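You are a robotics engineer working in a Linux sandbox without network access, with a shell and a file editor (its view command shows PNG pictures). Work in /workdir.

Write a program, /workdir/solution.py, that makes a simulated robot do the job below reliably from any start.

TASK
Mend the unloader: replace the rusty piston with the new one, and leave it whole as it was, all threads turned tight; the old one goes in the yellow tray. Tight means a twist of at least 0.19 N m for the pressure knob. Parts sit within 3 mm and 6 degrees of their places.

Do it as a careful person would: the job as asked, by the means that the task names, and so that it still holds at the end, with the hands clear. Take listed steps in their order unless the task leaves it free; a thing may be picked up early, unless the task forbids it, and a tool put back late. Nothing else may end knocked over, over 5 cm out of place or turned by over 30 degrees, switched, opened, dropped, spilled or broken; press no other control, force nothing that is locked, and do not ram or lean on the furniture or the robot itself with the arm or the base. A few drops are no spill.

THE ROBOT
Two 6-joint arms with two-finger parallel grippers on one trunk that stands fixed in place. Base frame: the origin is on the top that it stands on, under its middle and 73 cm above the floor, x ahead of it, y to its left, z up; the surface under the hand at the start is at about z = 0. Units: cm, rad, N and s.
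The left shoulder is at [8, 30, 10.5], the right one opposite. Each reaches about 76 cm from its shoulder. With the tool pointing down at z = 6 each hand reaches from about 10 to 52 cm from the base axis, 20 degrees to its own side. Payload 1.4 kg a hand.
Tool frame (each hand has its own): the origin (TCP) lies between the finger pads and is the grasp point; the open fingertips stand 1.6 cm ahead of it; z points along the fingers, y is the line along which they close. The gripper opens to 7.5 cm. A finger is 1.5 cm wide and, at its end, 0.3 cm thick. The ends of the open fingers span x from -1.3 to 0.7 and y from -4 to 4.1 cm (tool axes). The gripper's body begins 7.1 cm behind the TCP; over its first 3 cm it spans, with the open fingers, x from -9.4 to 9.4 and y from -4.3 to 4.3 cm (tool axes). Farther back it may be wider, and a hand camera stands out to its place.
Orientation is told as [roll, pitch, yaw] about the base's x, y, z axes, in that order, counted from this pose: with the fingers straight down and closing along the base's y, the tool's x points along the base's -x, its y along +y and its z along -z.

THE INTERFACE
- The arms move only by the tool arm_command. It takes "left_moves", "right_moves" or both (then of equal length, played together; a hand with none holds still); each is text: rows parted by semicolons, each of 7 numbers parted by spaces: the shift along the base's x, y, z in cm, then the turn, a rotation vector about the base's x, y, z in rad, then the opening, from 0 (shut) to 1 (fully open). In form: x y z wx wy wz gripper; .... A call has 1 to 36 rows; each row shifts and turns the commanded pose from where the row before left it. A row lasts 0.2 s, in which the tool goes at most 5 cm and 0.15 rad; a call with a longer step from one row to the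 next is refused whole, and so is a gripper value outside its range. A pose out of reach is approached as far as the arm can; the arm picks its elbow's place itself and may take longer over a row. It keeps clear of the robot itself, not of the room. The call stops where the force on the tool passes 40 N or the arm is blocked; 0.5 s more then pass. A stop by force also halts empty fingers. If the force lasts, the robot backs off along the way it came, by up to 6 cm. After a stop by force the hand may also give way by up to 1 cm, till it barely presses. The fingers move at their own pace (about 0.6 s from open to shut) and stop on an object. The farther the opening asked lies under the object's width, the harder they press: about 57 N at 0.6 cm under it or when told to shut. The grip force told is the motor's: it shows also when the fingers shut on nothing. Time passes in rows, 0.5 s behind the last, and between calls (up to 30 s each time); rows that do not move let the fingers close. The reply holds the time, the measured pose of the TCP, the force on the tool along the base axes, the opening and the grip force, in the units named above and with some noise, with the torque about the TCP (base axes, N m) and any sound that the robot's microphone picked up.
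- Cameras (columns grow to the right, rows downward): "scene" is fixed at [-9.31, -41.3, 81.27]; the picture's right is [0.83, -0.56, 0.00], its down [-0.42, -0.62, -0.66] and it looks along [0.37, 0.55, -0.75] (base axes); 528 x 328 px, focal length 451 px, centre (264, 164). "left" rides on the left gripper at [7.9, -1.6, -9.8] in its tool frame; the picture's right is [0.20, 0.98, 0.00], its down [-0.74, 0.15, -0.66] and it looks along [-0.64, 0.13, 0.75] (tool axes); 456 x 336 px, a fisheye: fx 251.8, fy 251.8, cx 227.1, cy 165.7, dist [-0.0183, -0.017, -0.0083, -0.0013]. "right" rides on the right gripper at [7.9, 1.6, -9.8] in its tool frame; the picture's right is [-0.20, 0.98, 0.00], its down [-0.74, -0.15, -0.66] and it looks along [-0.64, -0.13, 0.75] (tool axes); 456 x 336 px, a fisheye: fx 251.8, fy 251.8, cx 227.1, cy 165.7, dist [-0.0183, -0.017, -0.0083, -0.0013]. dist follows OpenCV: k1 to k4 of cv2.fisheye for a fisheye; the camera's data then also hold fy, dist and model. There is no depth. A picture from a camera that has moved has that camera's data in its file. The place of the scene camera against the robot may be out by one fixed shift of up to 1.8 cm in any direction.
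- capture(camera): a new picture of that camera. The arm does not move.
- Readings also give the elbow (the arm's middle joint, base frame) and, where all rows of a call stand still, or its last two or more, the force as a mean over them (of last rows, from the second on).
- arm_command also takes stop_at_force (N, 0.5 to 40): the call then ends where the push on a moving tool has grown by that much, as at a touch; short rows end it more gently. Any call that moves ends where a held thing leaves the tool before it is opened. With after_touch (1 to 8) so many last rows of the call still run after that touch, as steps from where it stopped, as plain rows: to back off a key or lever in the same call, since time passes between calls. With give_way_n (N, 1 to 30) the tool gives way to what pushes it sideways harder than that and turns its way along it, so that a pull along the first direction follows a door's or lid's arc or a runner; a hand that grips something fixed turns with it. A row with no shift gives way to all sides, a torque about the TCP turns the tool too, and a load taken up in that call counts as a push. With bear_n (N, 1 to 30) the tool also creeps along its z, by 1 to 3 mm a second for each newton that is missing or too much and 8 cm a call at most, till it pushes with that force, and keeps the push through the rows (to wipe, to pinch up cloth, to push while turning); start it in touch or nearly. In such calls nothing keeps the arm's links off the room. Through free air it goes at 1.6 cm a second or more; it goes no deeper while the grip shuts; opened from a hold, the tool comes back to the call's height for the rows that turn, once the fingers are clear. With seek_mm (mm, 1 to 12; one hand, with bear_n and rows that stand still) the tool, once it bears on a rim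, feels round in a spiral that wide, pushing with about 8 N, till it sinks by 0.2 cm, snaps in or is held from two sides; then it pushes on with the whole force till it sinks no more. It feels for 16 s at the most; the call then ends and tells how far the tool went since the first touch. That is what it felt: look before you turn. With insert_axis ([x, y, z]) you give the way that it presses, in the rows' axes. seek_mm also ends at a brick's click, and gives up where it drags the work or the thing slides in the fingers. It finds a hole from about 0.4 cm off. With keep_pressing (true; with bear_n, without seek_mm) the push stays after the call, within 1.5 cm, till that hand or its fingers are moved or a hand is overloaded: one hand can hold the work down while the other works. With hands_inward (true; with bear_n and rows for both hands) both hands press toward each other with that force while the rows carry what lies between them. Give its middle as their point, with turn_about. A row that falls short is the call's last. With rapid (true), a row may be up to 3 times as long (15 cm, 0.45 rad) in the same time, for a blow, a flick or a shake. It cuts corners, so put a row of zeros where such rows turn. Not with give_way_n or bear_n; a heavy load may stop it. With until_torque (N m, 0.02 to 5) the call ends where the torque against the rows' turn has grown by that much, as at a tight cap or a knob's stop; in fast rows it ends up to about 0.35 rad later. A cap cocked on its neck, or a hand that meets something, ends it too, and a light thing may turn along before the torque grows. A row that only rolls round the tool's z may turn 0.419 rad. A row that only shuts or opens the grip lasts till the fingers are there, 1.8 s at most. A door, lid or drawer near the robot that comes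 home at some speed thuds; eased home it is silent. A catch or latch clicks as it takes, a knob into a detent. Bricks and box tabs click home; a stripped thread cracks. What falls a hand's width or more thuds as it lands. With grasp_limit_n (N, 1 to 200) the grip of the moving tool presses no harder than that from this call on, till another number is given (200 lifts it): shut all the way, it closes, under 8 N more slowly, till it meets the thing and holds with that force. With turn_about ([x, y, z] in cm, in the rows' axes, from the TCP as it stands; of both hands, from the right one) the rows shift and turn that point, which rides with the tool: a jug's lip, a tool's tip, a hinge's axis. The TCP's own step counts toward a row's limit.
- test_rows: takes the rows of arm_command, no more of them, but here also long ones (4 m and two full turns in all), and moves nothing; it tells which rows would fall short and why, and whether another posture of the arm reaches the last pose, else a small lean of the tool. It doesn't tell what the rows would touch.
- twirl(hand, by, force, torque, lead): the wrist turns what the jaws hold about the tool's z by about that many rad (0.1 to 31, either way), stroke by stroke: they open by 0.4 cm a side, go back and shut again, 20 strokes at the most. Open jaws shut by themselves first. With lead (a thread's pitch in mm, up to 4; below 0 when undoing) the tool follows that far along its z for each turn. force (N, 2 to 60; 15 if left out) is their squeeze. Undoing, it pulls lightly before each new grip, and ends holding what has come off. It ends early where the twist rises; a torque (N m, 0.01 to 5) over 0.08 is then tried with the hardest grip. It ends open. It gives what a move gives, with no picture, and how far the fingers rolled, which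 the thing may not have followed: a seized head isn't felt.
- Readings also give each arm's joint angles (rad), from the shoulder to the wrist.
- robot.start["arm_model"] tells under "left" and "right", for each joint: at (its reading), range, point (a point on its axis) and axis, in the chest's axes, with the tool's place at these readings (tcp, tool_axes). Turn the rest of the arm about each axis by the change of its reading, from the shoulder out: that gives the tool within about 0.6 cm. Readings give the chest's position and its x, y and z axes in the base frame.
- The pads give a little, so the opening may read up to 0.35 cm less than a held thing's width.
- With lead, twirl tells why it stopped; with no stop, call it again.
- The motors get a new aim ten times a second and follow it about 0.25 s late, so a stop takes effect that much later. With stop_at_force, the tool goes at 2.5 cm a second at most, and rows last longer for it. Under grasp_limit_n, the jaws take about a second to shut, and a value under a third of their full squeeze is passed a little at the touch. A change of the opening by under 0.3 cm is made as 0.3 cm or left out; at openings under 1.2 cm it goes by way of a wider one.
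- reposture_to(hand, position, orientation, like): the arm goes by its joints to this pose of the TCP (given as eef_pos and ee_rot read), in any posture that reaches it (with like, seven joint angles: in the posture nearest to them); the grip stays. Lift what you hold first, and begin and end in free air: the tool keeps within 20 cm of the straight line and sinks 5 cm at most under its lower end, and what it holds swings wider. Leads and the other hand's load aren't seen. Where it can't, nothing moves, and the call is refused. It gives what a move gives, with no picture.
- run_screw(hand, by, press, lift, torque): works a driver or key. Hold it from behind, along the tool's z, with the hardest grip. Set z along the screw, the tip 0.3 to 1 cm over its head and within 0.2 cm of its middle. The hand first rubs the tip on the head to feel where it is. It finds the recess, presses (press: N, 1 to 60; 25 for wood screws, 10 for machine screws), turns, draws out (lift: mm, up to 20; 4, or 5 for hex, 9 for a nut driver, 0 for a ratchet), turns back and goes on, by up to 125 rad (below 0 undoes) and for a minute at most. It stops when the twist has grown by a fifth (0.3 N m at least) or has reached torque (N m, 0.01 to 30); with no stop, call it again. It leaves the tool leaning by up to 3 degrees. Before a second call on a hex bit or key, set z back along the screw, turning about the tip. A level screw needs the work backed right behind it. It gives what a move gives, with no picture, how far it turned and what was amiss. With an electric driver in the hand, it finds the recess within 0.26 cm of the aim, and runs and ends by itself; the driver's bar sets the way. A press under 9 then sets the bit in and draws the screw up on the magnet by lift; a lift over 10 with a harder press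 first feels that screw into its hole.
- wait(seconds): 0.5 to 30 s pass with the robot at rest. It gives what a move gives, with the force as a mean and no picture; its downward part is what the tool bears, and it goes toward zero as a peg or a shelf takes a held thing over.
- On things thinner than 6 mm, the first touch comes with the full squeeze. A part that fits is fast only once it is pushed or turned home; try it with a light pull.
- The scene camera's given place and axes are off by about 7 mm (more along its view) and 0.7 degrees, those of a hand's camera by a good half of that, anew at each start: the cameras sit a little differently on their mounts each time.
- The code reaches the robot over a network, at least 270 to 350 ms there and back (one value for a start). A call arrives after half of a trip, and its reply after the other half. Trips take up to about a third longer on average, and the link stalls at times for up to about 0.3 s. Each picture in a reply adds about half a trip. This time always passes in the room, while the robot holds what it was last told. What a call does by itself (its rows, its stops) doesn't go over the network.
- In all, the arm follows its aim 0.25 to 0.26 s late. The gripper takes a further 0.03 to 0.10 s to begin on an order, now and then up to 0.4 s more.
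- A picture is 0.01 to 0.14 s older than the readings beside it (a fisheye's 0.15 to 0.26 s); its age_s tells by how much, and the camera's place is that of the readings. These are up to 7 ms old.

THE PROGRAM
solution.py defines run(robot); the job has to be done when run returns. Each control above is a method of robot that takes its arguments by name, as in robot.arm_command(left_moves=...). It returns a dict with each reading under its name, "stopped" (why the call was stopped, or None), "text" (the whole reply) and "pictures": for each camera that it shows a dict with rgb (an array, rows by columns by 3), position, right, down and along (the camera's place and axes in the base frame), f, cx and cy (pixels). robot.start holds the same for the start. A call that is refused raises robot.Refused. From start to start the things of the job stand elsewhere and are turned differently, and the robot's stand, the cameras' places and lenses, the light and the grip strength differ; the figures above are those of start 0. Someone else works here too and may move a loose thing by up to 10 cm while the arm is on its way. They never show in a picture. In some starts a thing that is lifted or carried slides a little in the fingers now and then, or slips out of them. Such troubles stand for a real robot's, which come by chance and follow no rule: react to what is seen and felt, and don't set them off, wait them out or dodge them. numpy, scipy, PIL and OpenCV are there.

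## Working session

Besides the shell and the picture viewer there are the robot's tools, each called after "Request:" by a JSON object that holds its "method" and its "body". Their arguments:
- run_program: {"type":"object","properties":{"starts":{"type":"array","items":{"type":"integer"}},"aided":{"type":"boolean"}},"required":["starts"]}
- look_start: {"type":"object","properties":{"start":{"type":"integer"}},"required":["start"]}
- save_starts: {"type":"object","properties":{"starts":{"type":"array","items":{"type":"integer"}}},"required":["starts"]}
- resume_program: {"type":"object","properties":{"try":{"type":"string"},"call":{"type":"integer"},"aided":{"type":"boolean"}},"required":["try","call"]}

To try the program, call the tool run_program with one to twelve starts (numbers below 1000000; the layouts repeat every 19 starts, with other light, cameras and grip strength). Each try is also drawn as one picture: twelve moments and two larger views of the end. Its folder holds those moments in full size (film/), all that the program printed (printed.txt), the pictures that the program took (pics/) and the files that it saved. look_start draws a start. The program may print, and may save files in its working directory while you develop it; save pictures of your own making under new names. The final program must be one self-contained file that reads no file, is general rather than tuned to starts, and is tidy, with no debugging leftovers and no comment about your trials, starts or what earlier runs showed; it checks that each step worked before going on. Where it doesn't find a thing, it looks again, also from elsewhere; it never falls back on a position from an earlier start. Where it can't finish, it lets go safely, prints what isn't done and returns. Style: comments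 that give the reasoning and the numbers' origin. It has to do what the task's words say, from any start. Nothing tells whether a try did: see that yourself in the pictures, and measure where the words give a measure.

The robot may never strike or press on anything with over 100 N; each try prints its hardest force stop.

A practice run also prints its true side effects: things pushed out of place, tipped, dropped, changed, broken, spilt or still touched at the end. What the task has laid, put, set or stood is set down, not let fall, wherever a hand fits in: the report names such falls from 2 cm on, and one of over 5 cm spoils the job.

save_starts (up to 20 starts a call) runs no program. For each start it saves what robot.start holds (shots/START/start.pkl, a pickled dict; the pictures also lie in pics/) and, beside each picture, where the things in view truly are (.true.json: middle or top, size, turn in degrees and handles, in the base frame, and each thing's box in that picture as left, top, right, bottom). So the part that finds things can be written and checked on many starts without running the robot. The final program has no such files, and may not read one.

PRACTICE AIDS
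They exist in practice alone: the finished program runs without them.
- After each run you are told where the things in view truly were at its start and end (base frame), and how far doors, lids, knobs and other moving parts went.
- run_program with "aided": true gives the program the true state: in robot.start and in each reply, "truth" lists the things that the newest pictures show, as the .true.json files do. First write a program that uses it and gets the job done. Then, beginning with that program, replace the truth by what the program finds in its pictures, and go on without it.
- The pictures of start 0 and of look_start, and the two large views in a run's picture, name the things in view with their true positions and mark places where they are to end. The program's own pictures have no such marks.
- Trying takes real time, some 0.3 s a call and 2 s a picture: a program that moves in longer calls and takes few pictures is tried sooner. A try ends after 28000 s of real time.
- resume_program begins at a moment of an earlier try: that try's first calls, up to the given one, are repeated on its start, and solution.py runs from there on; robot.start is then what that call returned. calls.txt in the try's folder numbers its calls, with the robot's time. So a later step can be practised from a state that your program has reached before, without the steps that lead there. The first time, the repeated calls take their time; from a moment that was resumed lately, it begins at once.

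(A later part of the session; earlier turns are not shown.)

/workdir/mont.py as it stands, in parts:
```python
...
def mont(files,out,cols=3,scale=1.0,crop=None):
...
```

Request:
{"method": "run_program", "body": {"starts": [300,301,302,303,304,305,306,307,308,309,310,311]}}

```text
start 300: the program ran to its end; ended at 614 s after 369 calls; force stops 0; side effects: none; picture: runs/050_start300/film.png
truly, at the start (base frame, cm): new piston middle [16.4, 16.7, 2.2], turned 120.0 degrees; pressure knob middle [24.5, -3.0, 7.4], turned -90.0 degrees; scrap top [23.7, -20.6, 0.4], turned -68.0 degrees; green spray tip middle [32.3, 26.5, 2.1], turned -90.0 degrees; red spray tip middle [27.9, 26.5, 2.1], turned -90.0 degrees; nozzle cone middle [25.5, -33.0, 3.4], turned -90.0 degrees; black spray tip middle [23.5, 26.5, 2.1], turned -90.0 degrees; rotor middle [28.5, -41.0, 1.9], turned -90.0 degrees; leaflet middle [52.9, 46.5, 13.3], turned -90.0 degrees; yellow tray middle [23.7, -20.6, 1.1], turned -68.0 degrees; control panel middle [27.0, 46.5, 2.3], turned -90.0 degrees; leaflet middle [50.5, -7.3, 13.3], turned -91.0 degrees; gauze filter middle [19.5, -41.0, 1.3], turned -90.0 degrees; leaflet middle [52.9, -52.0, 13.3], turned -90.0 degrees; nozzle inlet body middle [25.5, -52.0, 2.2], turned -90.0 degrees
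truly, at the end (base frame, cm): new piston middle [24.5, -3.0, 5.2], turned 99.0 degrees; pressure knob middle [24.5, -3.0, 7.4], turned 78.0 degrees; rusty piston middle [23.9, -20.8, 2.6], turned -75.0 degrees; scrap top [23.7, -20.6, 0.4], turned -68.0 degrees; nozzle cone middle [25.5, -33.0, 3.4], turned -90.0 degrees; black spray tip middle [23.5, 26.5, 2.1], turned -90.0 degrees; red spray tip middle [27.9, 26.5, 2.1], turned -90.0 degrees; gauze filter middle [19.5, -41.0, 1.3], turned -90.0 degrees; rotor middle [28.5, -41.0, 1.9], turned -90.0 degrees; green spray tip middle [32.3, 26.5, 2.1], turned -90.0 degrees; control panel middle [27.0, 46.5, 2.3], turned -90.0 degrees; yellow tray middle [23.7, -20.6, 1.1], turned -68.0 degrees; nozzle inlet body middle [25.5, -52.0, 2.2], turned -90.0 degrees; leaflet middle [52.9, 46.5, 13.3], turned -90.0 degrees; leaflet middle [52.9, -52.0, 13.3], turned -90.0 degrees; leaflet middle [50.5, -7.3, 13.3], turned -91.0 degrees
The knob has slipped out of the fingers.
The knob holds 0.80 N m after 4.02 turns.
Done: the new piston is in the valve and the rusty one in the tray.

start 301: the program ran to its end; ended at 586 s after 367 calls; force stops 0; side effects: none; picture: runs/050_start301/film.png
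truly, at the start (base frame, cm): new piston middle [22.2, 11.9, 2.2], turned -51.0 degrees; pressure knob middle [29.5, -3.0, 7.4], turned -90.0 degrees; scrap top [18.5, -10.3, 0.4], turned -78.0 degrees; green spray tip middle [37.3, 26.5, 2.1], turned -90.0 degrees; red spray tip middle [32.9, 26.5, 2.1], turned -90.0 degrees; nozzle cone middle [30.5, -33.0, 3.4], turned -90.0 degrees; black spray tip middle [28.5, 26.5, 2.1], turned -90.0 degrees; rotor middle [33.5, -41.0, 1.9], turned -90.0 degrees; white spray tip middle [24.1, 26.5, 2.1], turned -90.0 degrees; control panel middle [32.0, 46.5, 2.3], turned -90.0 degrees; gauze filter middle [24.5, -41.0, 1.3], turned -90.0 degrees; hour meter middle [18.5, 34.0, 1.3], turned -102.0 degrees; leaflet middle [57.9, 46.5, 13.3], turned -90.0 degrees; nozzle inlet body middle [30.5, -52.0, 2.2], turned -90.0 degrees; pressure gauge middle [18.3, 42.0, 1.4], turned -65.0 degrees; leaflet middle [57.9, -52.0, 13.3], turned -90.0 degrees
truly, at the end (base frame, cm): new piston middle [29.5, -3.0, 5.2], turned -70.0 degrees; pressure knob middle [29.5, -3.0, 7.4], turned 67.0 degrees; rusty piston middle [18.5, -10.5, 2.6], turned -81.0 degrees; scrap top [18.5, -10.3, 0.4], turned -78.0 degrees; yellow spray tip middle [19.7, 26.5, 2.1], turned -90.0 degrees; white spray tip middle [24.1, 26.5, 2.1], turned -90.0 degrees; nozzle cone middle [30.5, -33.0, 3.4], turned -90.0 degrees; black spray tip middle [28.5, 26.5, 2.1], turned -90.0 degrees; gauze filter middle [24.5, -41.0, 1.3], turned -90.0 degrees; red spray tip middle [32.9, 26.5, 2.1], turned -90.0 degrees; rotor middle [33.5, -41.0, 1.9], turned -90.0 degrees; control panel middle [32.0, 46.5, 2.3], turned -90.0 degrees; nozzle inlet body middle [30.5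, -52.0, 2.2], turned -90.0 degrees; yellow tray middle [18.5, -10.3, 1.1], turned -78.0 degrees; leaflet middle [57.9, 46.5, 13.3], turned -90.0 degrees; leaflet middle [57.9, -52.0, 13.3], turned -90.0 degrees
The knob holds 0.64 N m after 4.02 turns.
Done: the new piston is in the valve and the rusty one in the tray.

start 302: the program ran to its end; ended at 563 s after 347 calls; force stops 0; side effects: none; picture: runs/050_start302/film.png
truly, at the start (base frame, cm): new piston middle [25.0, -9.2, 2.2], turned 63.0 degrees; pressure knob middle [29.5, -3.0, 7.4], turned -90.0 degrees; scrap top [32.8, 14.8, 0.4], turned -148.0 degrees; green spray tip middle [37.3, 26.5, 2.1], turned -90.0 degrees; red spray tip middle [32.9, 26.5, 2.1], turned -90.0 degrees; nozzle cone middle [30.5, -33.0, 3.4], turned -90.0 degrees; black spray tip middle [28.5, 26.5, 2.1], turned -90.0 degrees; rotor middle [33.5, -41.0, 1.9], turned -90.0 degrees; white spray tip middle [24.1, 26.5, 2.1], turned -90.0 degrees; yellow tray middle [32.8, 14.8, 1.1], turned -148.0 degrees; control panel middle [32.0, 46.5, 2.3], turned -90.0 degrees; gauze filter middle [24.5, -41.0, 1.3], turned -90.0 degrees; yellow spray tip middle [19.7, 26.5, 2.1], turned -90.0 degrees; leaflet middle [57.9, 46.5, 13.3], turned -90.0 degrees; nozzle inlet body middle [30.5, -52.0, 2.2], turned -90.0 degrees; pressure gauge middle [18.3, 42.0, 1.4], turned -65.0 degrees
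truly, at the end (base frame, cm): new piston middle [29.5, -3.0, 5.2], turned 64.0 degrees; pressure knob middle [29.5, -3.0, 7.4], turned 100.0 degrees; rusty piston middle [33.2, 11.1, 2.6], turned -37.0 degrees; scrap top [32.8, 14.8, 0.4], turned -148.0 degrees; hour meter middle [18.5, 34.0, 1.3], turned -102.0 degrees; yellow spray tip middle [19.7, 26.5, 2.1], turned -90.0 degrees; white spray tip middle [24.1, 26.5, 2.1], turned -90.0 degrees; nozzle cone middle [30.5, -33.0, 3.4], turned -90.0 degrees; black spray tip middle [28.5, 26.5, 2.1], turned -90.0 degrees; gauze filter middle [24.5, -41.0, 1.3], turned -90.0 degrees; pressure gauge middle [18.3, 42.0, 1.4], turned -65.0 degrees; red spray tip middle [32.9, 26.5, 2.1], turned -90.0 degrees; rotor middle [33.5, -41.0, 1.9], turned -90.0 degrees; control panel middle [32.0, 46.5, 2.3], turned -90.0 degrees; green spray tip middle [37.3, 26.5, 2.1], turned -90.0 degrees; nozzle inlet body middle [30.5, -52.0, 2.2], turned -90.0 degrees
The knob holds 0.68 N m after 4.01 turns.
Done: the new piston is in the valve and the rusty one in the tray.

start 303: the program ran to its end; ended at 580 s after 344 calls; force stops 0; side effects: none; picture: runs/050_start303/film.png
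truly, at the start (base frame, cm): new piston middle [32.8, -9.6, 2.2], turned 102.0 degrees; pressure knob middle [34.5, 2.0, 7.4], turned -90.0 degrees; scrap top [22.3, -2.6, 0.4], turned -93.0 degrees; red spray tip middle [37.9, 31.5, 2.1], turned -90.0 degrees; green spray tip middle [42.3, 31.5, 2.1], turned -90.0 degrees; nozzle cone middle [35.5, -28.0, 3.4], turned -90.0 degrees; black spray tip middle [33.5, 31.5, 2.1], turned -90.0 degrees; rotor middle [38.5, -36.0, 1.9], turned -90.0 degrees; white spray tip middle [29.1, 31.5, 2.1], turned -90.0 degrees; gauze filter middle [29.5, -36.0, 1.3], turned -90.0 degrees; yellow spray tip middle [24.7, 31.5, 2.1], turned -90.0 degrees; nozzle inlet body middle [35.5, -47.0, 2.2], turned -90.0 degrees; hour meter middle [23.5, 39.0, 1.3], turned -102.0 degrees; control panel middle [37.0, 51.5, 2.3], turned -90.0 degrees; pressure gauge middle [23.3, 47.0, 1.4], turned -65.0 degrees; leaflet middle [57.6, 6.9, 13.3], turned -94.0 degrees
truly, at the end (base frame, cm): pressure knob middle [34.5, 2.0, 7.4], turned 44.0 degrees; rusty piston middle [22.4, -2.2, 2.6], turned 166.0 degrees; scrap top [22.3, -2.6, 0.4], turned -93.0 degrees; yellow spray tip middle [24.7, 31.5, 2.1], turned -90.0 degrees; hour meter middle [23.5, 39.0, 1.3], turned -102.0 degrees; white spray tip middle [29.1, 31.5, 2.1], turned -90.0 degrees; gauze filter middle [29.5, -36.0, 1.3], turned -90.0 degrees; black spray tip middle [33.5, 31.5, 2.1], turned -90.0 degrees; nozzle cone middle [35.5, -28.0, 3.4], turned -90.0 degrees; pressure gauge middle [23.3, 47.0, 1.4], turned -65.0 degrees; red spray tip middle [37.9, 31.5, 2.1], turned -90.0 degrees; rotor middle [38.5, -36.0, 1.9], turned -90.0 degrees; nozzle inlet body middle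 [35.5, -47.0, 2.2], turned -90.0 degrees; green spray tip middle [42.3, 31.5, 2.1], turned -90.0 degrees; soap knob middle [23.8, 53.9, 0.9], turned -130.0 degrees; control panel middle [37.0, 51.5, 2.3], turned -90.0 degrees
The knob holds 0.73 N m after 4.00 turns.
Done: the new piston is in the valve and the rusty one in the tray.

start 304: the program ran to its end; ended at 565 s after 359 calls; force stops 0; side effects: none; picture: runs/050_start304/film.png
truly, at the start (base frame, cm): new piston middle [38.5, 5.2, 2.2], turned -63.0 degrees; pressure knob middle [29.5, 2.0, 7.4], turned -90.0 degrees; scrap top [16.3, -1.6, 0.4], turned 167.0 degrees; green spray tip middle [37.3, 31.5, 2.1], turned -90.0 degrees; red spray tip middle [32.9, 31.5, 2.1], turned -90.0 degrees; nozzle cone middle [30.5, -28.0, 3.4], turned -90.0 degrees; rotor middle [33.5, -36.0, 1.9], turned -90.0 degrees; black spray tip middle [28.5, 31.5, 2.1], turned -90.0 degrees; white spray tip middle [24.1, 31.5, 2.1], turned -90.0 degrees; gauze filter middle [24.5, -36.0, 1.3], turned -90.0 degrees; yellow spray tip middle [19.7, 31.5, 2.1], turned -90.0 degrees; nozzle inlet body middle [30.5, -47.0, 2.2], turned -90.0 degrees; control panel middle [32.0, 51.5, 2.3], turned -90.0 degrees; leaflet middle [57.9, -47.0, 13.3], turned -90.0 degrees; hour meter middle [18.5, 39.0, 1.3], turned -102.0 degrees; leaflet middle [57.9, 51.5, 13.3], turned -90.0 degrees
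truly, at the end (base frame, cm): pressure knob middle [29.5, 2.0, 7.4], turned 111.0 degrees; rusty piston middle [16.6, -1.5, 2.6], turned -112.0 degrees; scrap top [16.3, -1.6, 0.4], turned 167.0 degrees; yellow spray tip middle [19.7, 31.5, 2.1], turned -90.0 degrees; white spray tip middle [24.1, 31.5, 2.1], turned -90.0 degrees; gauze filter middle [24.5, -36.0, 1.3], turned -90.0 degrees; black spray tip middle [28.5, 31.5, 2.1], turned -90.0 degrees; hour meter middle [18.5, 39.0, 1.3], turned -102.0 degrees; nozzle cone middle [30.5, -28.0, 3.4], turned -90.0 degrees; red spray tip middle [32.9, 31.5, 2.1], turned -90.0 degrees; rotor middle [33.5, -36.0, 1.9], turned -90.0 degrees; pressure gauge middle [18.3, 47.0, 1.4], turned -65.0 degrees; green spray tip middle [37.3, 31.5, 2.1], turned -90.0 degrees; nozzle inlet body middle [30.5, -47.0, 2.2], turned -90.0 degrees; control panel middle [32.0, 51.5, 2.3], turned -90.0 degrees; soap knob middle [18.8, 53.9, 0.9], turned -130.0 degrees
The knob holds 0.70 N m after 4.00 turns.
Done: the new piston is in the valve and the rusty one in the tray.

start 305: the program ran to its end; ended at 583 s after 353 calls; force stops 0; side effects: none; picture: runs/050_start305/film.png
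truly, at the start (base frame, cm): new piston middle [26.3, -2.5, 2.2], turned 46.0 degrees; pressure knob middle [34.5, 2.0, 7.4], turned -90.0 degrees; scrap top [34.5, -13.8, 0.4], turned -59.0 degrees; red spray tip middle [37.9, 31.5, 2.1], turned -90.0 degrees; green spray tip middle [42.3, 31.5, 2.1], turned -90.0 degrees; nozzle cone middle [35.5, -28.0, 3.4], turned -90.0 degrees; black spray tip middle [33.5, 31.5, 2.1], turned -90.0 degrees; rotor middle [38.5, -36.0, 1.9], turned -90.0 degrees; white spray tip middle [29.1, 31.5, 2.1], turned -90.0 degrees; gauze filter middle [29.5, -36.0, 1.3], turned -90.0 degrees; yellow spray tip middle [24.7, 31.5, 2.1], turned -90.0 degrees; yellow tray middle [34.5, -13.8, 1.1], turned -59.0 degrees; nozzle inlet body middle [35.5, -47.0, 2.2], turned -90.0 degrees; hour meter middle [23.5, 39.0, 1.3], turned -102.0 degrees; control panel middle [37.0, 51.5, 2.3], turned -90.0 degrees; pressure gauge middle [23.3, 47.0, 1.4], turned -65.0 degrees
truly, at the end (base frame, cm): pressure knob middle [34.5, 2.0, 7.4], turned 80.0 degrees; rusty piston middle [33.8, -12.0, 2.6], turned -102.0 degrees; scrap top [34.5, -13.8, 0.4], turned -59.0 degrees; yellow spray tip middle [24.7, 31.5, 2.1], turned -90.0 degrees; white spray tip middle [29.1, 31.5, 2.1], turned -90.0 degrees; hour meter middle [23.5, 39.0, 1.3], turned -102.0 degrees; gauze filter middle [29.5, -36.0, 1.3], turned -90.0 degrees; black spray tip middle [33.5, 31.5, 2.1], turned -90.0 degrees; nozzle cone middle [35.5, -28.0, 3.4], turned -90.0 degrees; red spray tip middle [37.9, 31.5, 2.1], turned -90.0 degrees; rotor middle [38.5, -36.0, 1.9], turned -90.0 degrees; green spray tip middle [42.3, 31.5, 2.1], turned -90.0 degrees; nozzle inlet body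 middle [35.5, -47.0, 2.2], turned -90.0 degrees; control panel middle [37.0, 51.5, 2.3], turned -90.0 degrees; yellow tray middle [34.5, -13.8, 1.1], turned -59.0 degrees; leaflet middle [62.9, -47.0, 13.3], turned -90.0 degrees
The knob holds 0.85 N m after 3.99 turns.
Done: the new piston is in the valve and the rusty one in the tray.

start 306: the program ran to its end; ended at 553 s after 346 calls; force stops 0; side effects: none; picture: runs/050_start306/film.png
truly, at the start (base frame, cm): new piston middle [19.6, 20.4, 2.2], turned 55.0 degrees; pressure knob middle [34.5, 7.0, 7.4], turned -90.0 degrees; scrap top [24.4, -5.8, 0.4], turned -85.0 degrees; rotor middle [38.5, -31.0, 1.9], turned -90.0 degrees; red spray tip middle [37.9, 36.5, 2.1], turned -90.0 degrees; green spray tip middle [42.3, 36.5, 2.1], turned -90.0 degrees; nozzle cone middle [35.5, -23.0, 3.4], turned -90.0 degrees; black spray tip middle [33.5, 36.5, 2.1], turned -90.0 degrees; gauze filter middle [29.5, -31.0, 1.3], turned -90.0 degrees; white spray tip middle [29.1, 36.5, 2.1], turned -90.0 degrees; nozzle inlet body middle [35.5, -42.0, 2.2], turned -90.0 degrees; yellow spray tip middle [24.7, 36.5, 2.1], turned -90.0 degrees; hour meter middle [23.5, 44.0, 1.3], turned -102.0 degrees; leaflet middle [62.9, -42.0, 13.3], turned -90.0 degrees; control panel middle [37.0, 56.5, 2.3], turned -90.0 degrees; leaflet middle [57.5, 6.8, 13.3], turned -86.0 degrees
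truly, at the end (base frame, cm): pressure knob middle [34.5, 7.0, 7.4], turned 55.0 degrees; rusty piston middle [24.4, -5.9, 2.6], turned -174.0 degrees; scrap top [24.4, -5.8, 0.4], turned -85.0 degrees; yellow spray tip middle [24.7, 36.5, 2.1], turned -90.0 degrees; white spray tip middle [29.1, 36.5, 2.1], turned -90.0 degrees; gauze filter middle [29.5, -31.0, 1.3], turned -90.0 degrees; hour meter middle [23.5, 44.0, 1.3], turned -102.0 degrees; black spray tip middle [33.5, 36.5, 2.1], turned -90.0 degrees; red spray tip middle [37.9, 36.5, 2.1], turned -90.0 degrees; nozzle cone middle [35.5, -23.0, 3.4], turned -90.0 degrees; nozzle inlet body middle [35.5, -42.0, 2.2], turned -90.0 degrees; rotor middle [38.5, -31.0, 1.9], turned -90.0 degrees; green spray tip middle [42.3, 36.5, 2.1], turned -90.0 degrees; yellow tray middle [24.4, -5.8, 1.1], turned -85.0 degrees; control panel middle [37.0, 56.5, 2.3], turned -90.0 degrees; rocker unit middle [23.5, 64.5, 1.4], turned -75.0 degrees
The knob holds 0.68 N m after 3.99 turns.
Done: the new piston is in the valve and the rusty one in the tray.

start 307: the program ran to its end; ended at 589 s after 350 calls; force stops 0; side effects: none; picture: runs/050_start307/film.png
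truly, at the start (base frame, cm): new piston middle [29.6, -9.5, 2.2], turned 134.0 degrees; pressure knob middle [34.5, 2.0, 7.4], turned -90.0 degrees; scrap top [19.3, 7.3, 0.4], turned 152.0 degrees; red spray tip middle [37.9, 31.5, 2.1], turned -90.0 degrees; green spray tip middle [42.3, 31.5, 2.1], turned -90.0 degrees; black spray tip middle [33.5, 31.5, 2.1], turned -90.0 degrees; nozzle cone middle [35.5, -28.0, 3.4], turned -90.0 degrees; rotor middle [38.5, -36.0, 1.9], turned -90.0 degrees; white spray tip middle [29.1, 31.5, 2.1], turned -90.0 degrees; gauze filter middle [29.5, -36.0, 1.3], turned -90.0 degrees; yellow spray tip middle [24.7, 31.5, 2.1], turned -90.0 degrees; hour meter middle [23.5, 39.0, 1.3], turned -102.0 degrees; nozzle inlet body middle [35.5, -47.0, 2.2], turned -90.0 degrees; control panel middle [37.0, 51.5, 2.3], turned -90.0 degrees; pressure gauge middle [23.3, 47.0, 1.4], turned -65.0 degrees; leaflet middle [52.3, 7.2, 13.3], turned -90.0 degrees
truly, at the end (base frame, cm): pressure knob middle [34.5, 2.0, 7.4], turned 51.0 degrees; rusty piston middle [19.4, 7.7, 2.6], turned -97.0 degrees; scrap top [19.3, 7.3, 0.4], turned 152.0 degrees; white spray tip middle [29.1, 31.5, 2.1], turned -90.0 degrees; gauze filter middle [29.5, -36.0, 1.3], turned -90.0 degrees; black spray tip middle [33.5, 31.5, 2.1], turned -90.0 degrees; nozzle cone middle [35.5, -28.0, 3.4], turned -90.0 degrees; pressure gauge middle [23.3, 47.0, 1.4], turned -65.0 degrees; red spray tip middle [37.9, 31.5, 2.1], turned -90.0 degrees; rotor middle [38.5, -36.0, 1.9], turned -90.0 degrees; green spray tip middle [42.3, 31.5, 2.1], turned -90.0 degrees; nozzle inlet body middle [35.5, -47.0, 2.2], turned -90.0 degrees; soap knob middle [23.8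, 53.9, 0.9], turned -130.0 degrees; control panel middle [37.0, 51.5, 2.3], turned -90.0 degrees; yellow tray middle [19.3, 7.3, 1.1], turned 152.0 degrees; rocker unit middle [23.5, 59.5, 1.4], turned -75.0 degrees
The knob holds 0.72 N m after 4.00 turns.
Done: the new piston is in the valve and the rusty one in the tray.

start 308: the program ran to its end; ended at 643 s after 390 calls; force stops 0; side effects: none; picture: runs/050_start308/film.png
truly, at the start (base frame, cm): new piston middle [40.4, 13.9, 2.2], turned -53.0 degrees; pressure knob middle [34.5, -3.0, 7.4], turned -90.0 degrees; scrap top [22.7, -19.6, 0.4], turned -128.0 degrees; red spray tip middle [37.9, 26.5, 2.1], turned -90.0 degrees; green spray tip middle [42.3, 26.5, 2.1], turned -90.0 degrees; nozzle cone middle [35.5, -33.0, 3.4], turned -90.0 degrees; black spray tip middle [33.5, 26.5, 2.1], turned -90.0 degrees; white spray tip middle [29.1, 26.5, 2.1], turned -90.0 degrees; rotor middle [38.5, -41.0, 1.9], turned -90.0 degrees; yellow spray tip middle [24.7, 26.5, 2.1], turned -90.0 degrees; gauze filter middle [29.5, -41.0, 1.3], turned -90.0 degrees; control panel middle [37.0, 46.5, 2.3], turned -90.0 degrees; hour meter middle [23.5, 34.0, 1.3], turned -102.0 degrees; pressure gauge middle [23.3, 42.0, 1.4], turned -65.0 degrees; yellow tray middle [22.7, -19.6, 1.1], turned -128.0 degrees; nozzle inlet body middle [35.5, -52.0, 2.2], turned -90.0 degrees
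truly, at the end (base frame, cm): new piston middle [34.5, -3.0, 5.2], turned -121.0 degrees; piston guide middle [34.5, -3.0, 5.9], turned -88.0 degrees; blue spring middle [34.4, -3.0, 8.1], turned -159.0 degrees; pressure knob middle [34.5, -3.0, 7.4], turned 121.0 degrees; rusty piston middle [22.8, -19.7, 2.6], turned -102.0 degrees; scrap top [22.7, -19.6, 0.4], turned -128.0 degrees; yellow spray tip middle [24.7, 26.5, 2.1], turned -90.0 degrees; white spray tip middle [29.1, 26.5, 2.1], turned -90.0 degrees; gauze filter middle [29.5, -41.0, 1.3], turned -90.0 degrees; nozzle cone middle [35.5, -33.0, 3.4], turned -90.0 degrees; black spray tip middle [33.5, 26.5, 2.1], turned -90.0 degrees; yellow tray middle [22.7, -19.6, 1.1], turned -128.0 degrees; red spray tip middle [37.9, 26.5, 2.1], turned -90.0 degrees; rotor middle [38.5, -41.0, 1.9], turned -90.0 degrees; control panel middle [37.0, 46.5, 2.3], turned -90.0 degrees; green spray tip middle [42.3, 26.5, 2.1], turned -90.0 degrees
The knob holds 0.78 N m after 4.01 turns.
Done: the new piston is in the valve and the rusty one in the tray.

start 309: the program ran to its end; ended at 561 s after 345 calls; force stops 0; side effects: none; picture: runs/050_start309/film.png
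truly, at the start (base frame, cm): new piston middle [23.0, 24.1, 2.2], turned -2.0 degrees; pressure knob middle [19.5, 12.0, 7.4], turned -90.0 degrees; scrap top [17.2, -4.7, 0.4], turned -97.0 degrees; green spray tip middle [27.3, 41.5, 2.1], turned -90.0 degrees; leaflet middle [47.9, -37.0, 13.3], turned -90.0 degrees; red spray tip middle [22.9, 41.5, 2.1], turned -90.0 degrees; rotor middle [23.5, -26.0, 1.9], turned -90.0 degrees; leaflet middle [38.5, 13.0, 13.3], turned -91.0 degrees; black spray tip middle [18.5, 41.5, 2.1], turned -90.0 degrees; nozzle cone middle [20.5, -18.0, 3.4], turned -90.0 degrees; white spray tip middle [14.1, 41.5, 2.1], turned -90.0 degrees; nozzle inlet body middle [20.5, -37.0, 2.2], turned -90.0 degrees; yellow spray tip middle [9.7, 41.5, 2.1], turned -90.0 degrees; yellow tray middle [17.2, -4.7, 1.1], turned -97.0 degrees; hour meter middle [8.5, 49.0, 1.3], turned -102.0 degrees; control panel middle [22.0, 61.5, 2.3], turned -90.0 degrees
truly, at the end (base frame, cm): pressure knob middle [19.5, 12.0, 7.4], turned 109.0 degrees; rusty piston middle [17.8, -4.8, 2.6], turned -102.0 degrees; scrap top [17.2, -4.7, 0.4], turned -97.0 degrees; nozzle inlet body middle [20.5, -37.0, 2.2], turned -90.0 degrees; red spray tip middle [22.9, 41.5, 2.1], turned -90.0 degrees; black spray tip middle [18.5, 41.5, 2.1], turned -90.0 degrees; rotor middle [23.5, -26.0, 1.9], turned -90.0 degrees; green spray tip middle [27.3, 41.5, 2.1], turned -90.0 degrees; white spray tip middle [14.1, 41.5, 2.1], turned -90.0 degrees; gauze filter middle [14.5, -26.0, 1.3], turned -90.0 degrees; nozzle cone middle [20.5, -18.0, 3.4], turned -90.0 degrees; hour meter middle [8.5, 49.0, 1.3], turned -102.0 degrees; leaflet middle [38.5, 13.0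, 13.3], turned -91.0 degrees; leaflet middle [47.9, -37.0, 13.3], turned -90.0 degrees; pressure gauge middle [8.3, 57.0, 1.4], turned -65.0 degrees; control panel middle [22.0, 61.5, 2.3], turned -90.0 degrees
The knob holds 0.91 N m after 4.00 turns.
Done: the new piston is in the valve and the rusty one in the tray.

start 310: the program ran to its end; ended at 787 s after 490 calls; force stops 0; side effects: none; picture: runs/050_start310/film.png
truly, at the start (base frame, cm): new piston middle [19.8, 8.7, 2.2], turned 161.0 degrees; pressure knob middle [29.5, -3.0, 7.4], turned -90.0 degrees; scrap top [15.1, -5.1, 0.4], turned -130.0 degrees; green spray tip middle [37.3, 26.5, 2.1], turned -90.0 degrees; red spray tip middle [32.9, 26.5, 2.1], turned -90.0 degrees; nozzle cone middle [30.5, -33.0, 3.4], turned -90.0 degrees; black spray tip middle [28.5, 26.5, 2.1], turned -90.0 degrees; rotor middle [33.5, -41.0, 1.9], turned -90.0 degrees; white spray tip middle [24.1, 26.5, 2.1], turned -90.0 degrees; control panel middle [32.0, 46.5, 2.3], turned -90.0 degrees; gauze filter middle [24.5, -41.0, 1.3], turned -90.0 degrees; yellow spray tip middle [19.7, 26.5, 2.1], turned -90.0 degrees; hour meter middle [18.5, 34.0, 1.3], turned -102.0 degrees; leaflet middle [57.9, 46.5, 13.3], turned -90.0 degrees; nozzle inlet body middle [30.5, -52.0, 2.2], turned -90.0 degrees; pressure gauge middle [18.3, 42.0, 1.4], turned -65.0 degrees
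truly, at the end (base frame, cm): piston guide middle [29.5, -3.0, 5.9], turned -13.0 degrees; blue spring middle [29.5, -2.9, 8.1], turned -123.0 degrees; pressure knob middle [29.5, -3.0, 7.4], turned 145.0 degrees; rusty piston middle [15.0, -5.3, 2.6], turned -71.0 degrees; scrap top [13.4, -4.3, 0.4], turned -125.0 degrees; hour meter middle [18.5, 34.0, 1.3], turned -102.0 degrees; yellow spray tip middle [19.7, 26.5, 2.1], turned -90.0 degrees; white spray tip middle [24.1, 26.5, 2.1], turned -90.0 degrees; nozzle cone middle [30.5, -33.0, 3.4], turned -90.0 degrees; pressure gauge middle [18.3, 42.0, 1.4], turned -65.0 degrees; black spray tip middle [28.5, 26.5, 2.1], turned -90.0 degrees; gauze filter middle [24.5, -41.0, 1.3], turned -90.0 degrees; red spray tip middle [32.9, 26.5, 2.1], turned -90.0 degrees; rotor middle [33.5, -41.0, 1.9], turned -90.0 degrees; soap knob middle [18.8, 48.9, 0.9], turned -130.0 degrees; control panel middle [32.0, 46.5, 2.3], turned -90.0 degrees
The knob has slipped out of the fingers.
The knob holds 0.72 N m after 4.01 turns.
Done: the new piston is in the valve and the rusty one in the tray.

start 311: the program ran to its end; ended at 563 s after 343 calls; force stops 0; side effects: none; picture: runs/050_start311/film.png
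truly, at the start (base frame, cm): new piston middle [28.5, 26.9, 2.2], turned -143.0 degrees; pressure knob middle [29.5, 12.0, 7.4], turned -90.0 degrees; scrap top [38.0, 17.6, 0.4], turned 14.0 degrees; rotor middle [33.5, -26.0, 1.9], turned -90.0 degrees; green spray tip middle [37.3, 41.5, 2.1], turned -90.0 degrees; nozzle inlet body middle [30.5, -37.0, 2.2], turned -90.0 degrees; yellow tray middle [38.0, 17.6, 1.1], turned 14.0 degrees; red spray tip middle [32.9, 41.5, 2.1], turned -90.0 degrees; nozzle cone middle [30.5, -18.0, 3.4], turned -90.0 degrees; black spray tip middle [28.5, 41.5, 2.1], turned -90.0 degrees; gauze filter middle [24.5, -26.0, 1.3], turned -90.0 degrees; leaflet middle [57.9, -37.0, 13.3], turned -90.0 degrees; white spray tip middle [24.1, 41.5, 2.1], turned -90.0 degrees; leaflet middle [56.2, 14.5, 13.3], turned -90.0 degrees; yellow spray tip middle [19.7, 41.5, 2.1], turned -90.0 degrees; hour meter middle [18.5, 49.0, 1.3], turned -102.0 degrees
truly, at the end (base frame, cm): pressure knob middle [29.5, 12.0, 7.4], turned 82.0 degrees; rusty piston middle [39.0, 17.5, 2.6], turned -48.0 degrees; scrap top [38.0, 17.6, 0.4], turned 14.0 degrees; yellow spray tip middle [19.7, 41.5, 2.1], turned -90.0 degrees; white spray tip middle [24.1, 41.5, 2.1], turned -90.0 degrees; gauze filter middle [24.5, -26.0, 1.3], turned -90.0 degrees; black spray tip middle [28.5, 41.5, 2.1], turned -90.0 degrees; nozzle inlet body middle [30.5, -37.0, 2.2], turned -90.0 degrees; red spray tip middle [32.9, 41.5, 2.1], turned -90.0 degrees; rotor middle [33.5, -26.0, 1.9], turned -90.0 degrees; hour meter middle [18.5, 49.0, 1.3], turned -102.0 degrees; nozzle cone middle [30.5, -18.0, 3.4], turned -90.0 degrees; green spray tip middle [37.3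, 41.5, 2.1], turned -90.0 degrees; yellow tray middle [38.0, 17.6, 1.1], turned 14.0 degrees; pressure gauge middle [18.3, 57.0, 1.4], turned -65.0 degrees; control panel middle [32.0, 61.5, 2.3], turned -90.0 degrees
The knob holds 0.75 N m after 4.00 turns.
Done: the new piston is in the valve and the rusty one in the tray.
```

```bash
cd /workdir && cp solution.py final_050.py; ls runs/050_start310 runs/050_start310/pics | head -120 | tr '\n' ' '; head -5 runs/050_start310/calls.txt
```

```text
runs/050_start310: calls.txt film film.png pics printed.txt solution.py  runs/050_start310/pics: 000_left.json 000_left.png 000_right.json 000_right.png 000_scene.json 000_scene.png 001_scene.json 001_scene.png 004_scene.json 004_scene.png 008_right.json 008_right.png 011_right.json 011_right.png 015_right.json 015_right.png 019_right.json 019_right.png 023_right.json 023_right.png 026_right.json 026_right.png 032_left.json 032_left.png 035_left.json 035_left.png 039_left.json 039_left.png 043_left.json 043_left.png 047_left.json 047_left.png 050_left.json 050_left.png 054_right.json 054_right.png 103_right.json 103_right.png 116_right.json 116_right.png 120_right.json 120_right.png 124_right.json 124_right.png 127_right.json 127_right.png 130_right.json 130_right.png 139_right.json 139_right.png 149_right.json 149_right.png 152_right.json 152_right.png 156_right.json 156_right.png 161_right.json 161_right.png 169_right.json 169_right.png 179_right.json 179_right.png 182_right.json 182_right.png 186_right.json 186_right.png 189_right.json 189_right.png 192_right.json 192_right.png 201_right.json 201_right.png 204_right.json 204_right.png 206_right.json 206_right.png 209_right.json 209_right.png 216_right.json 216_right.png 219_right.json 219_right.png 221_right.json 221_right.png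 228_right.json 228_right.png 248_right.json 248_right.png 251_right.json 251_right.png 253_right.json 253_right.png 255_right.json 255_right.png 260_right.json 260_right.png 263_right.json 263_right.png 265_right.json 265_right.png 268_right.json 268_right.png 284_right.json 284_right.png 287_right.json 287_right.png 289_right.json 289_right.png 292_right.json 292_right.png 296_right.json 1 0.2 s capture
2 2.4 s arm_command
3 4.4 s arm_command
4 4.7 s capture
5 6.7 s test_rows
```

View /workdir/runs/050_start310/film.png

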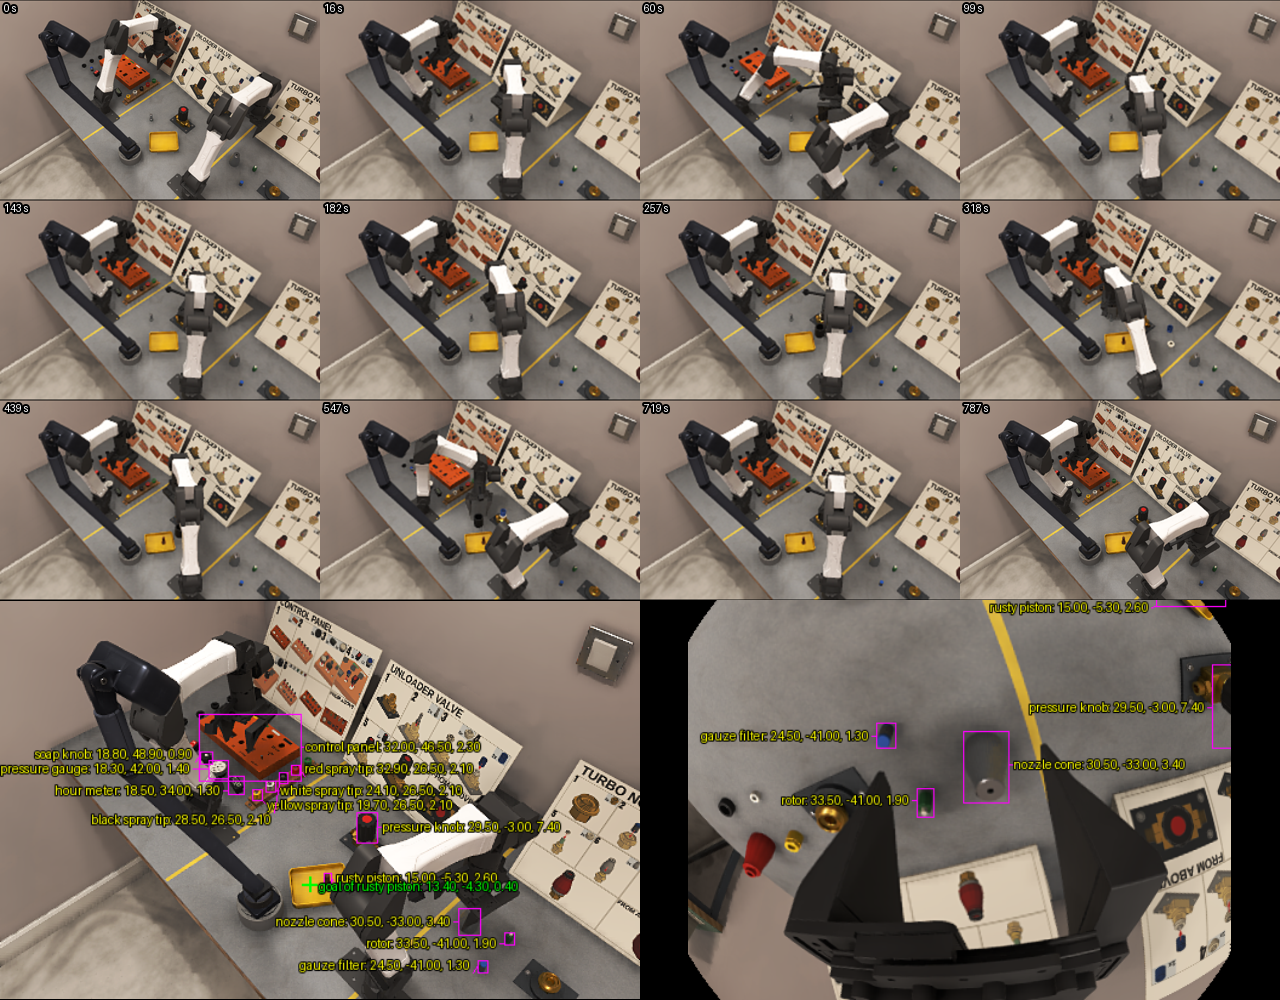

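```bash
cd /workdir && ls runs/050_start310/pics/*.png | xargs -n1 basename | tr '\n' ' '; echo; awk '$1>=180 && $1<=300' runs/050_start310/calls.txt | tr '\n' ';' | cut -c1-3000; ls runs/050_start310/film; cat mont.py | head -30
```

```text
000_left.png 000_right.png 000_scene.png 001_scene.png 004_scene.png 008_right.png 011_right.png 015_right.png 019_right.png 023_right.png 026_right.png 032_left.png 035_left.png 039_left.png 043_left.png 047_left.png 050_left.png 054_right.png 103_right.png 116_right.png 120_right.png 124_right.png 127_right.png 130_right.png 139_right.png 149_right.png 152_right.png 156_right.png 161_right.png 169_right.png 179_right.png 182_right.png 186_right.png 189_right.png 192_right.png 201_right.png 204_right.png 206_right.png 209_right.png 216_right.png 219_right.png 221_right.png 228_right.png 248_right.png 251_right.png 253_right.png 255_right.png 260_right.png 263_right.png 265_right.png 268_right.png 284_right.png 287_right.png 289_right.png 292_right.png 296_right.png 299_right.png 301_right.png 303_right.png 313_right.png 318_left.png 320_left.png 323_left.png 330_left.png 338_left.png 347_left.png 351_left.png 353_left.png 355_left.png 362_left.png 370_left.png 380_left.png 383_left.png 386_left.png 388_left.png 393_left.png 401_left.png 412_left.png 415_left.png 417_left.png 419_left.png 424_left.png 433_left.png 443_left.png 447_right.png 450_right.png 452_right.png 456_right.png 462_right.png 464_right.png 466_right.png 470_right.png 537_right.png 
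180 319.4 s arm_command;181 320.4 s arm_command;182 321.6 s arm_command;183 323.0 s arm_command;184 323.3 s capture;185 324.0 s test_rows;186 328.2 s arm_command;187 328.6 s capture;188 330.8 s arm_command;189 331.1 s capture;190 332.4 s arm_command;191 333.4 s arm_command;192 334.5 s arm_command;193 335.5 s arm_command;194 336.6 s arm_command;195 336.9 s capture;196 338.1 s arm_command;197 339.2 s arm_command;198 340.2 s arm_command;199 341.2 s arm_command;200 342.2 s arm_command;201 343.3 s arm_command;202 344.3 s arm_command;203 345.3 s arm_command;204 346.3 s arm_command;205 347.4 s arm_command;206 348.4 s arm_command;207 349.5 s arm_command;208 350.5 s arm_command;209 351.5 s arm_command;210 354.5 s arm_command;211 355.5 s arm_command;212 356.7 s arm_command;213 358.1 s arm_command;214 358.5 s capture;215 359.1 s test_rows;216 362.6 s arm_command;217 362.9 s capture;218 366.2 s arm_command;219 366.5 s capture;220 368.9 s arm_command;221 369.2 s capture;222 370.8 s arm_command;223 372.0 s arm_command;224 373.4 s arm_command;225 373.7 s capture;226 374.2 s test_rows;227 378.9 s arm_command;228 379.2 s capture;229 380.8 s arm_command;230 381.1 s capture;231 382.4 s arm_command;232 383.4 s arm_command;233 383.7 s capture;234 385.0 s arm_command;235 386.0 s arm_command;236 387.0 s arm_command;237 388.0 s arm_command;238 389.0 s arm_command;239 390.1 s arm_command;240 391.1 s arm_command;241 392.1 s arm_command;242 393.2 s arm_command;243 394.2 s arm_command;244 397.2 s arm_command;245 398.2 s arm_command;246 399.4 s arm_command;247 400.9 s arm_command;248 401.2 s capture;249 401.9 s test_rows;250 405.0 s arm_command;251 405.3 s capture;252 408.2 s arm_command;253 408.5 s capture;254 410.7 s arm_command;255 411.7 s arm_command;256 412.0 s capture;257 413.7 s arm_command;258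 415.1 s arm_command;259 415.4 s capture;260 416.0 s test_rows;261 420.2 s arm_command;262 420.5 s capture;263 422.1 s arm_command;264 422.4 s capture;265 423.6 s arm_command;266 424.1 s capture;267 425.4 s arm_command;268 426.4 s arm_command;269 427.4 s arm_command;270 428.4 s arm_command;271 429.4 s arm_command;272 432.5 s arm_command;273 433.5 s arm_command;274 434.7 s arm_command;275 436.3 s arm_command;276 436.6 s capture;277 439.2 s test_rows;278 444.5 s arm_command;279 450.3 s arm_command;280 450.6 s capture;281 454.0 s arm_command;282 454.3 s capture;283 457.5 s arm_command;284 458.6 s arm_command;285 458.9 s capture;286 461.4 s arm_command;287 462.4 s arm_command;288 463.4 s arm_command;289 465.2 s arm_command;290 467.1 s arm_command;291 467.4 s capture;292 468.3 s test_rows;293 468.9 s test_rows;294 469.5 s test_rows;295 470.1 s test_rows;296 470.8 s test_rows;297 471.1 s test_rows;298 475.1 s arm_command;299 475.4 s capture;300 477.8 s arm_command;
00_0s.png
01_16s.png
02_60s.png
03_99s.png
04_143s.png
05_182s.png
06_257s.png
07_318s.png
08_439s.png
09_547s.png
10_719s.png
11_787s.png
import sys,glob,cv2,numpy as np
def mont(files,out,cols=3,scale=1.0,crop=None):
    ims=[]
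    for f in files:
        im=cv2.imread(f)
        if crop: im=im[crop[1]:crop[3],crop[0]:crop[2]]
        im=cv2.resize(im,None,fx=scale,fy=scale,interpolation=cv2.INTER_CUBIC if scale>1 else cv2.INTER_AREA)
        cv2.putText(im,f.split('/')[-1][:-4],(3,12),0,.45,(0,255,0),1); ims.append(im)
    h=max(i.shape[0] for i in ims); w=max(i.shape[1] for i in ims)
    ims=[cv2.copyMakeBorder(i,0,h-i.shape[0],0,w-i.shape[1],0) for i in ims]
    while len(ims)%cols: ims.append(np.zeros_like(ims[0]))
    cv2.imwrite(out,np.vstack([np.hstack(ims[i:i+cols]) for i in range(0,len(ims),cols)]))
if __name__=='__main__':
    import argparse
    p=argparse.ArgumentParser(); p.add_argument('files',nargs='+'); p.add_argument('-c',type=int,default=3); p.add_argument('-s',type=float,default=1); p.add_argument('-o',default='/workdir/v/a.png'); p.add_argument('--crop',type=int,nargs=4)
    a=p.parse_args(); mont(a.files,a.o,a.c,a.s,a.crop)
```

```bash
cd /workdir && P=runs/050_start310/pics; python mont.py $P/{161,169,179,182,186,189,192,201,204,206,209,216}_right.png -c 4 -s 0.75
```

```text
(no output)
```

View /workdir/v/a.png

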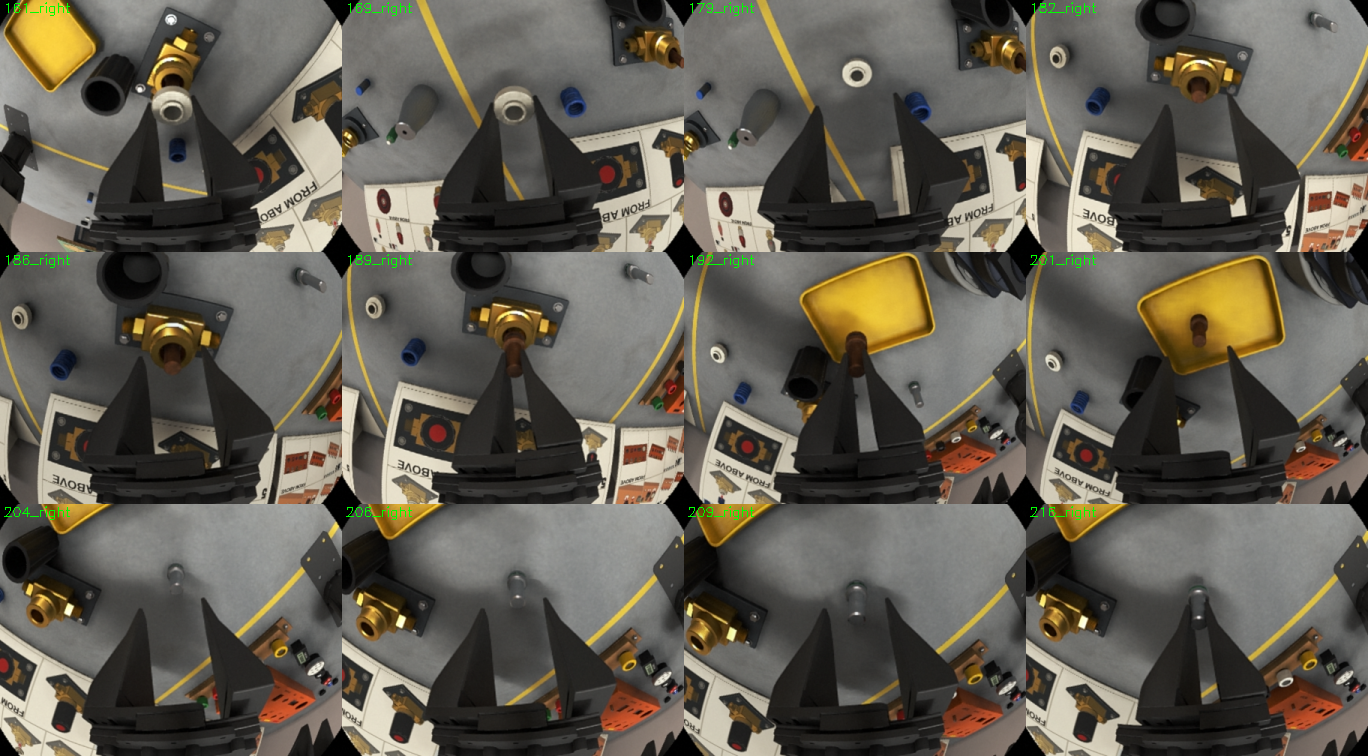

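```bash
cd /workdir && P=runs/050_start310/pics; python mont.py $P/{054,103,116,120,124,127,130,284,287,289,292,296,299,301,303,313}_right.png -c 4 -s 0.75; cat runs/050_start310/printed.txt
```

```text
The knob has slipped out of the fingers.
The knob holds 0.72 N m after 4.01 turns.
Done: the new piston is in the valve and the rusty one in the tray.
```

View /workdir/v/a.png

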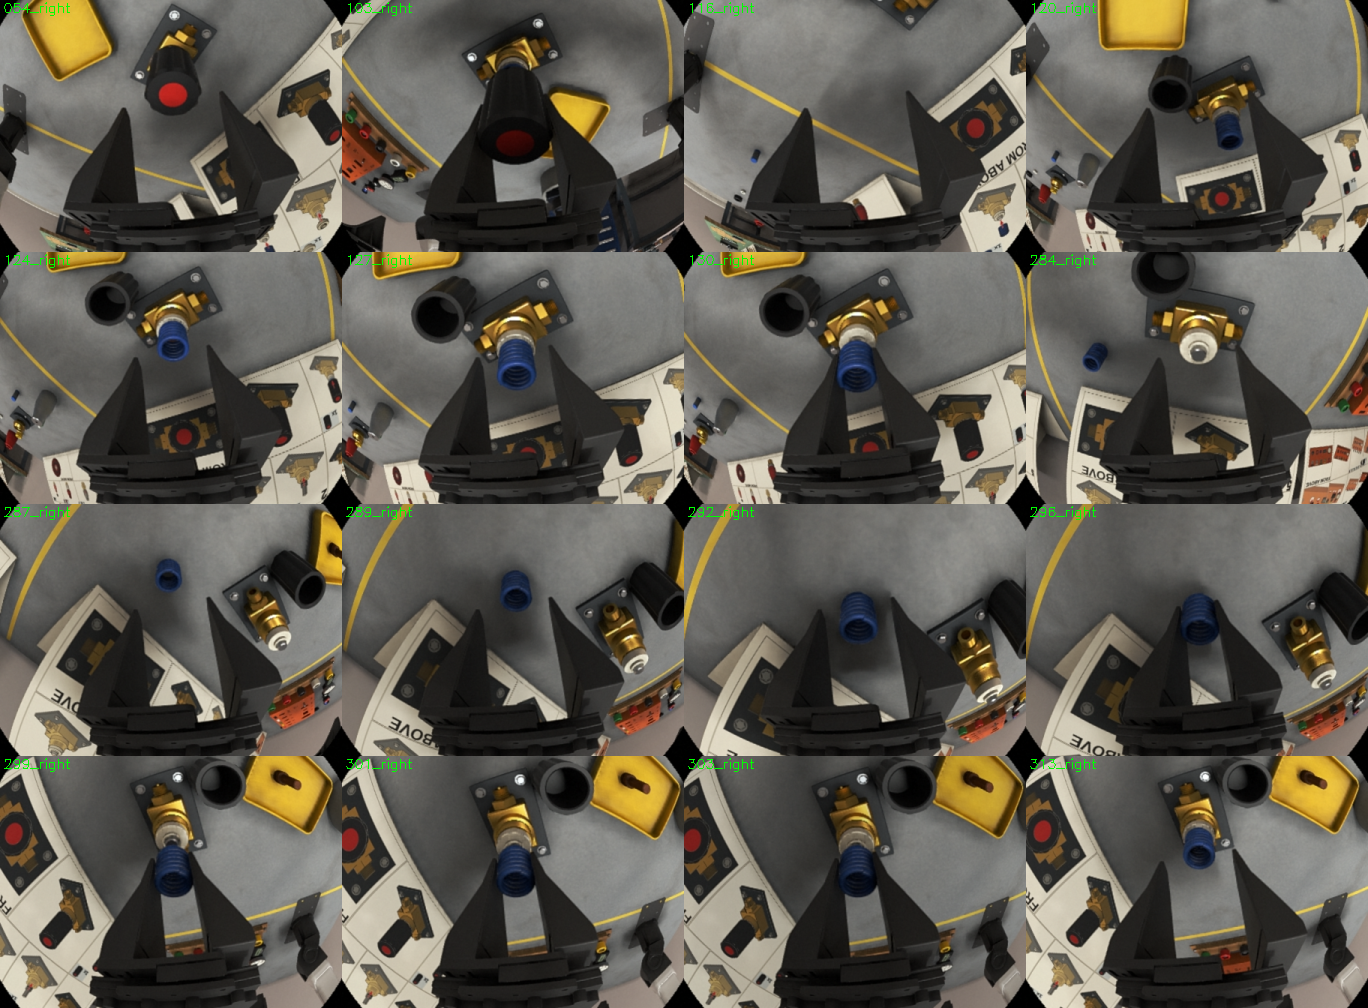

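```bash
cd /workdir && python - <<'E'
import cv2,glob,numpy as np
fs=sorted(glob.glob('runs/050_start310/film/*.png'))
im=cv2.imread(fs[0]); print(im.shape)
h,w=im.shape[:2]
from mont import mont
mont(fs,'v/a.png',4,2.0,(int(w*.38),int(h*.45),int(w*.68),int(h*.88)))
E
```

```text
(400, 640, 3)
```

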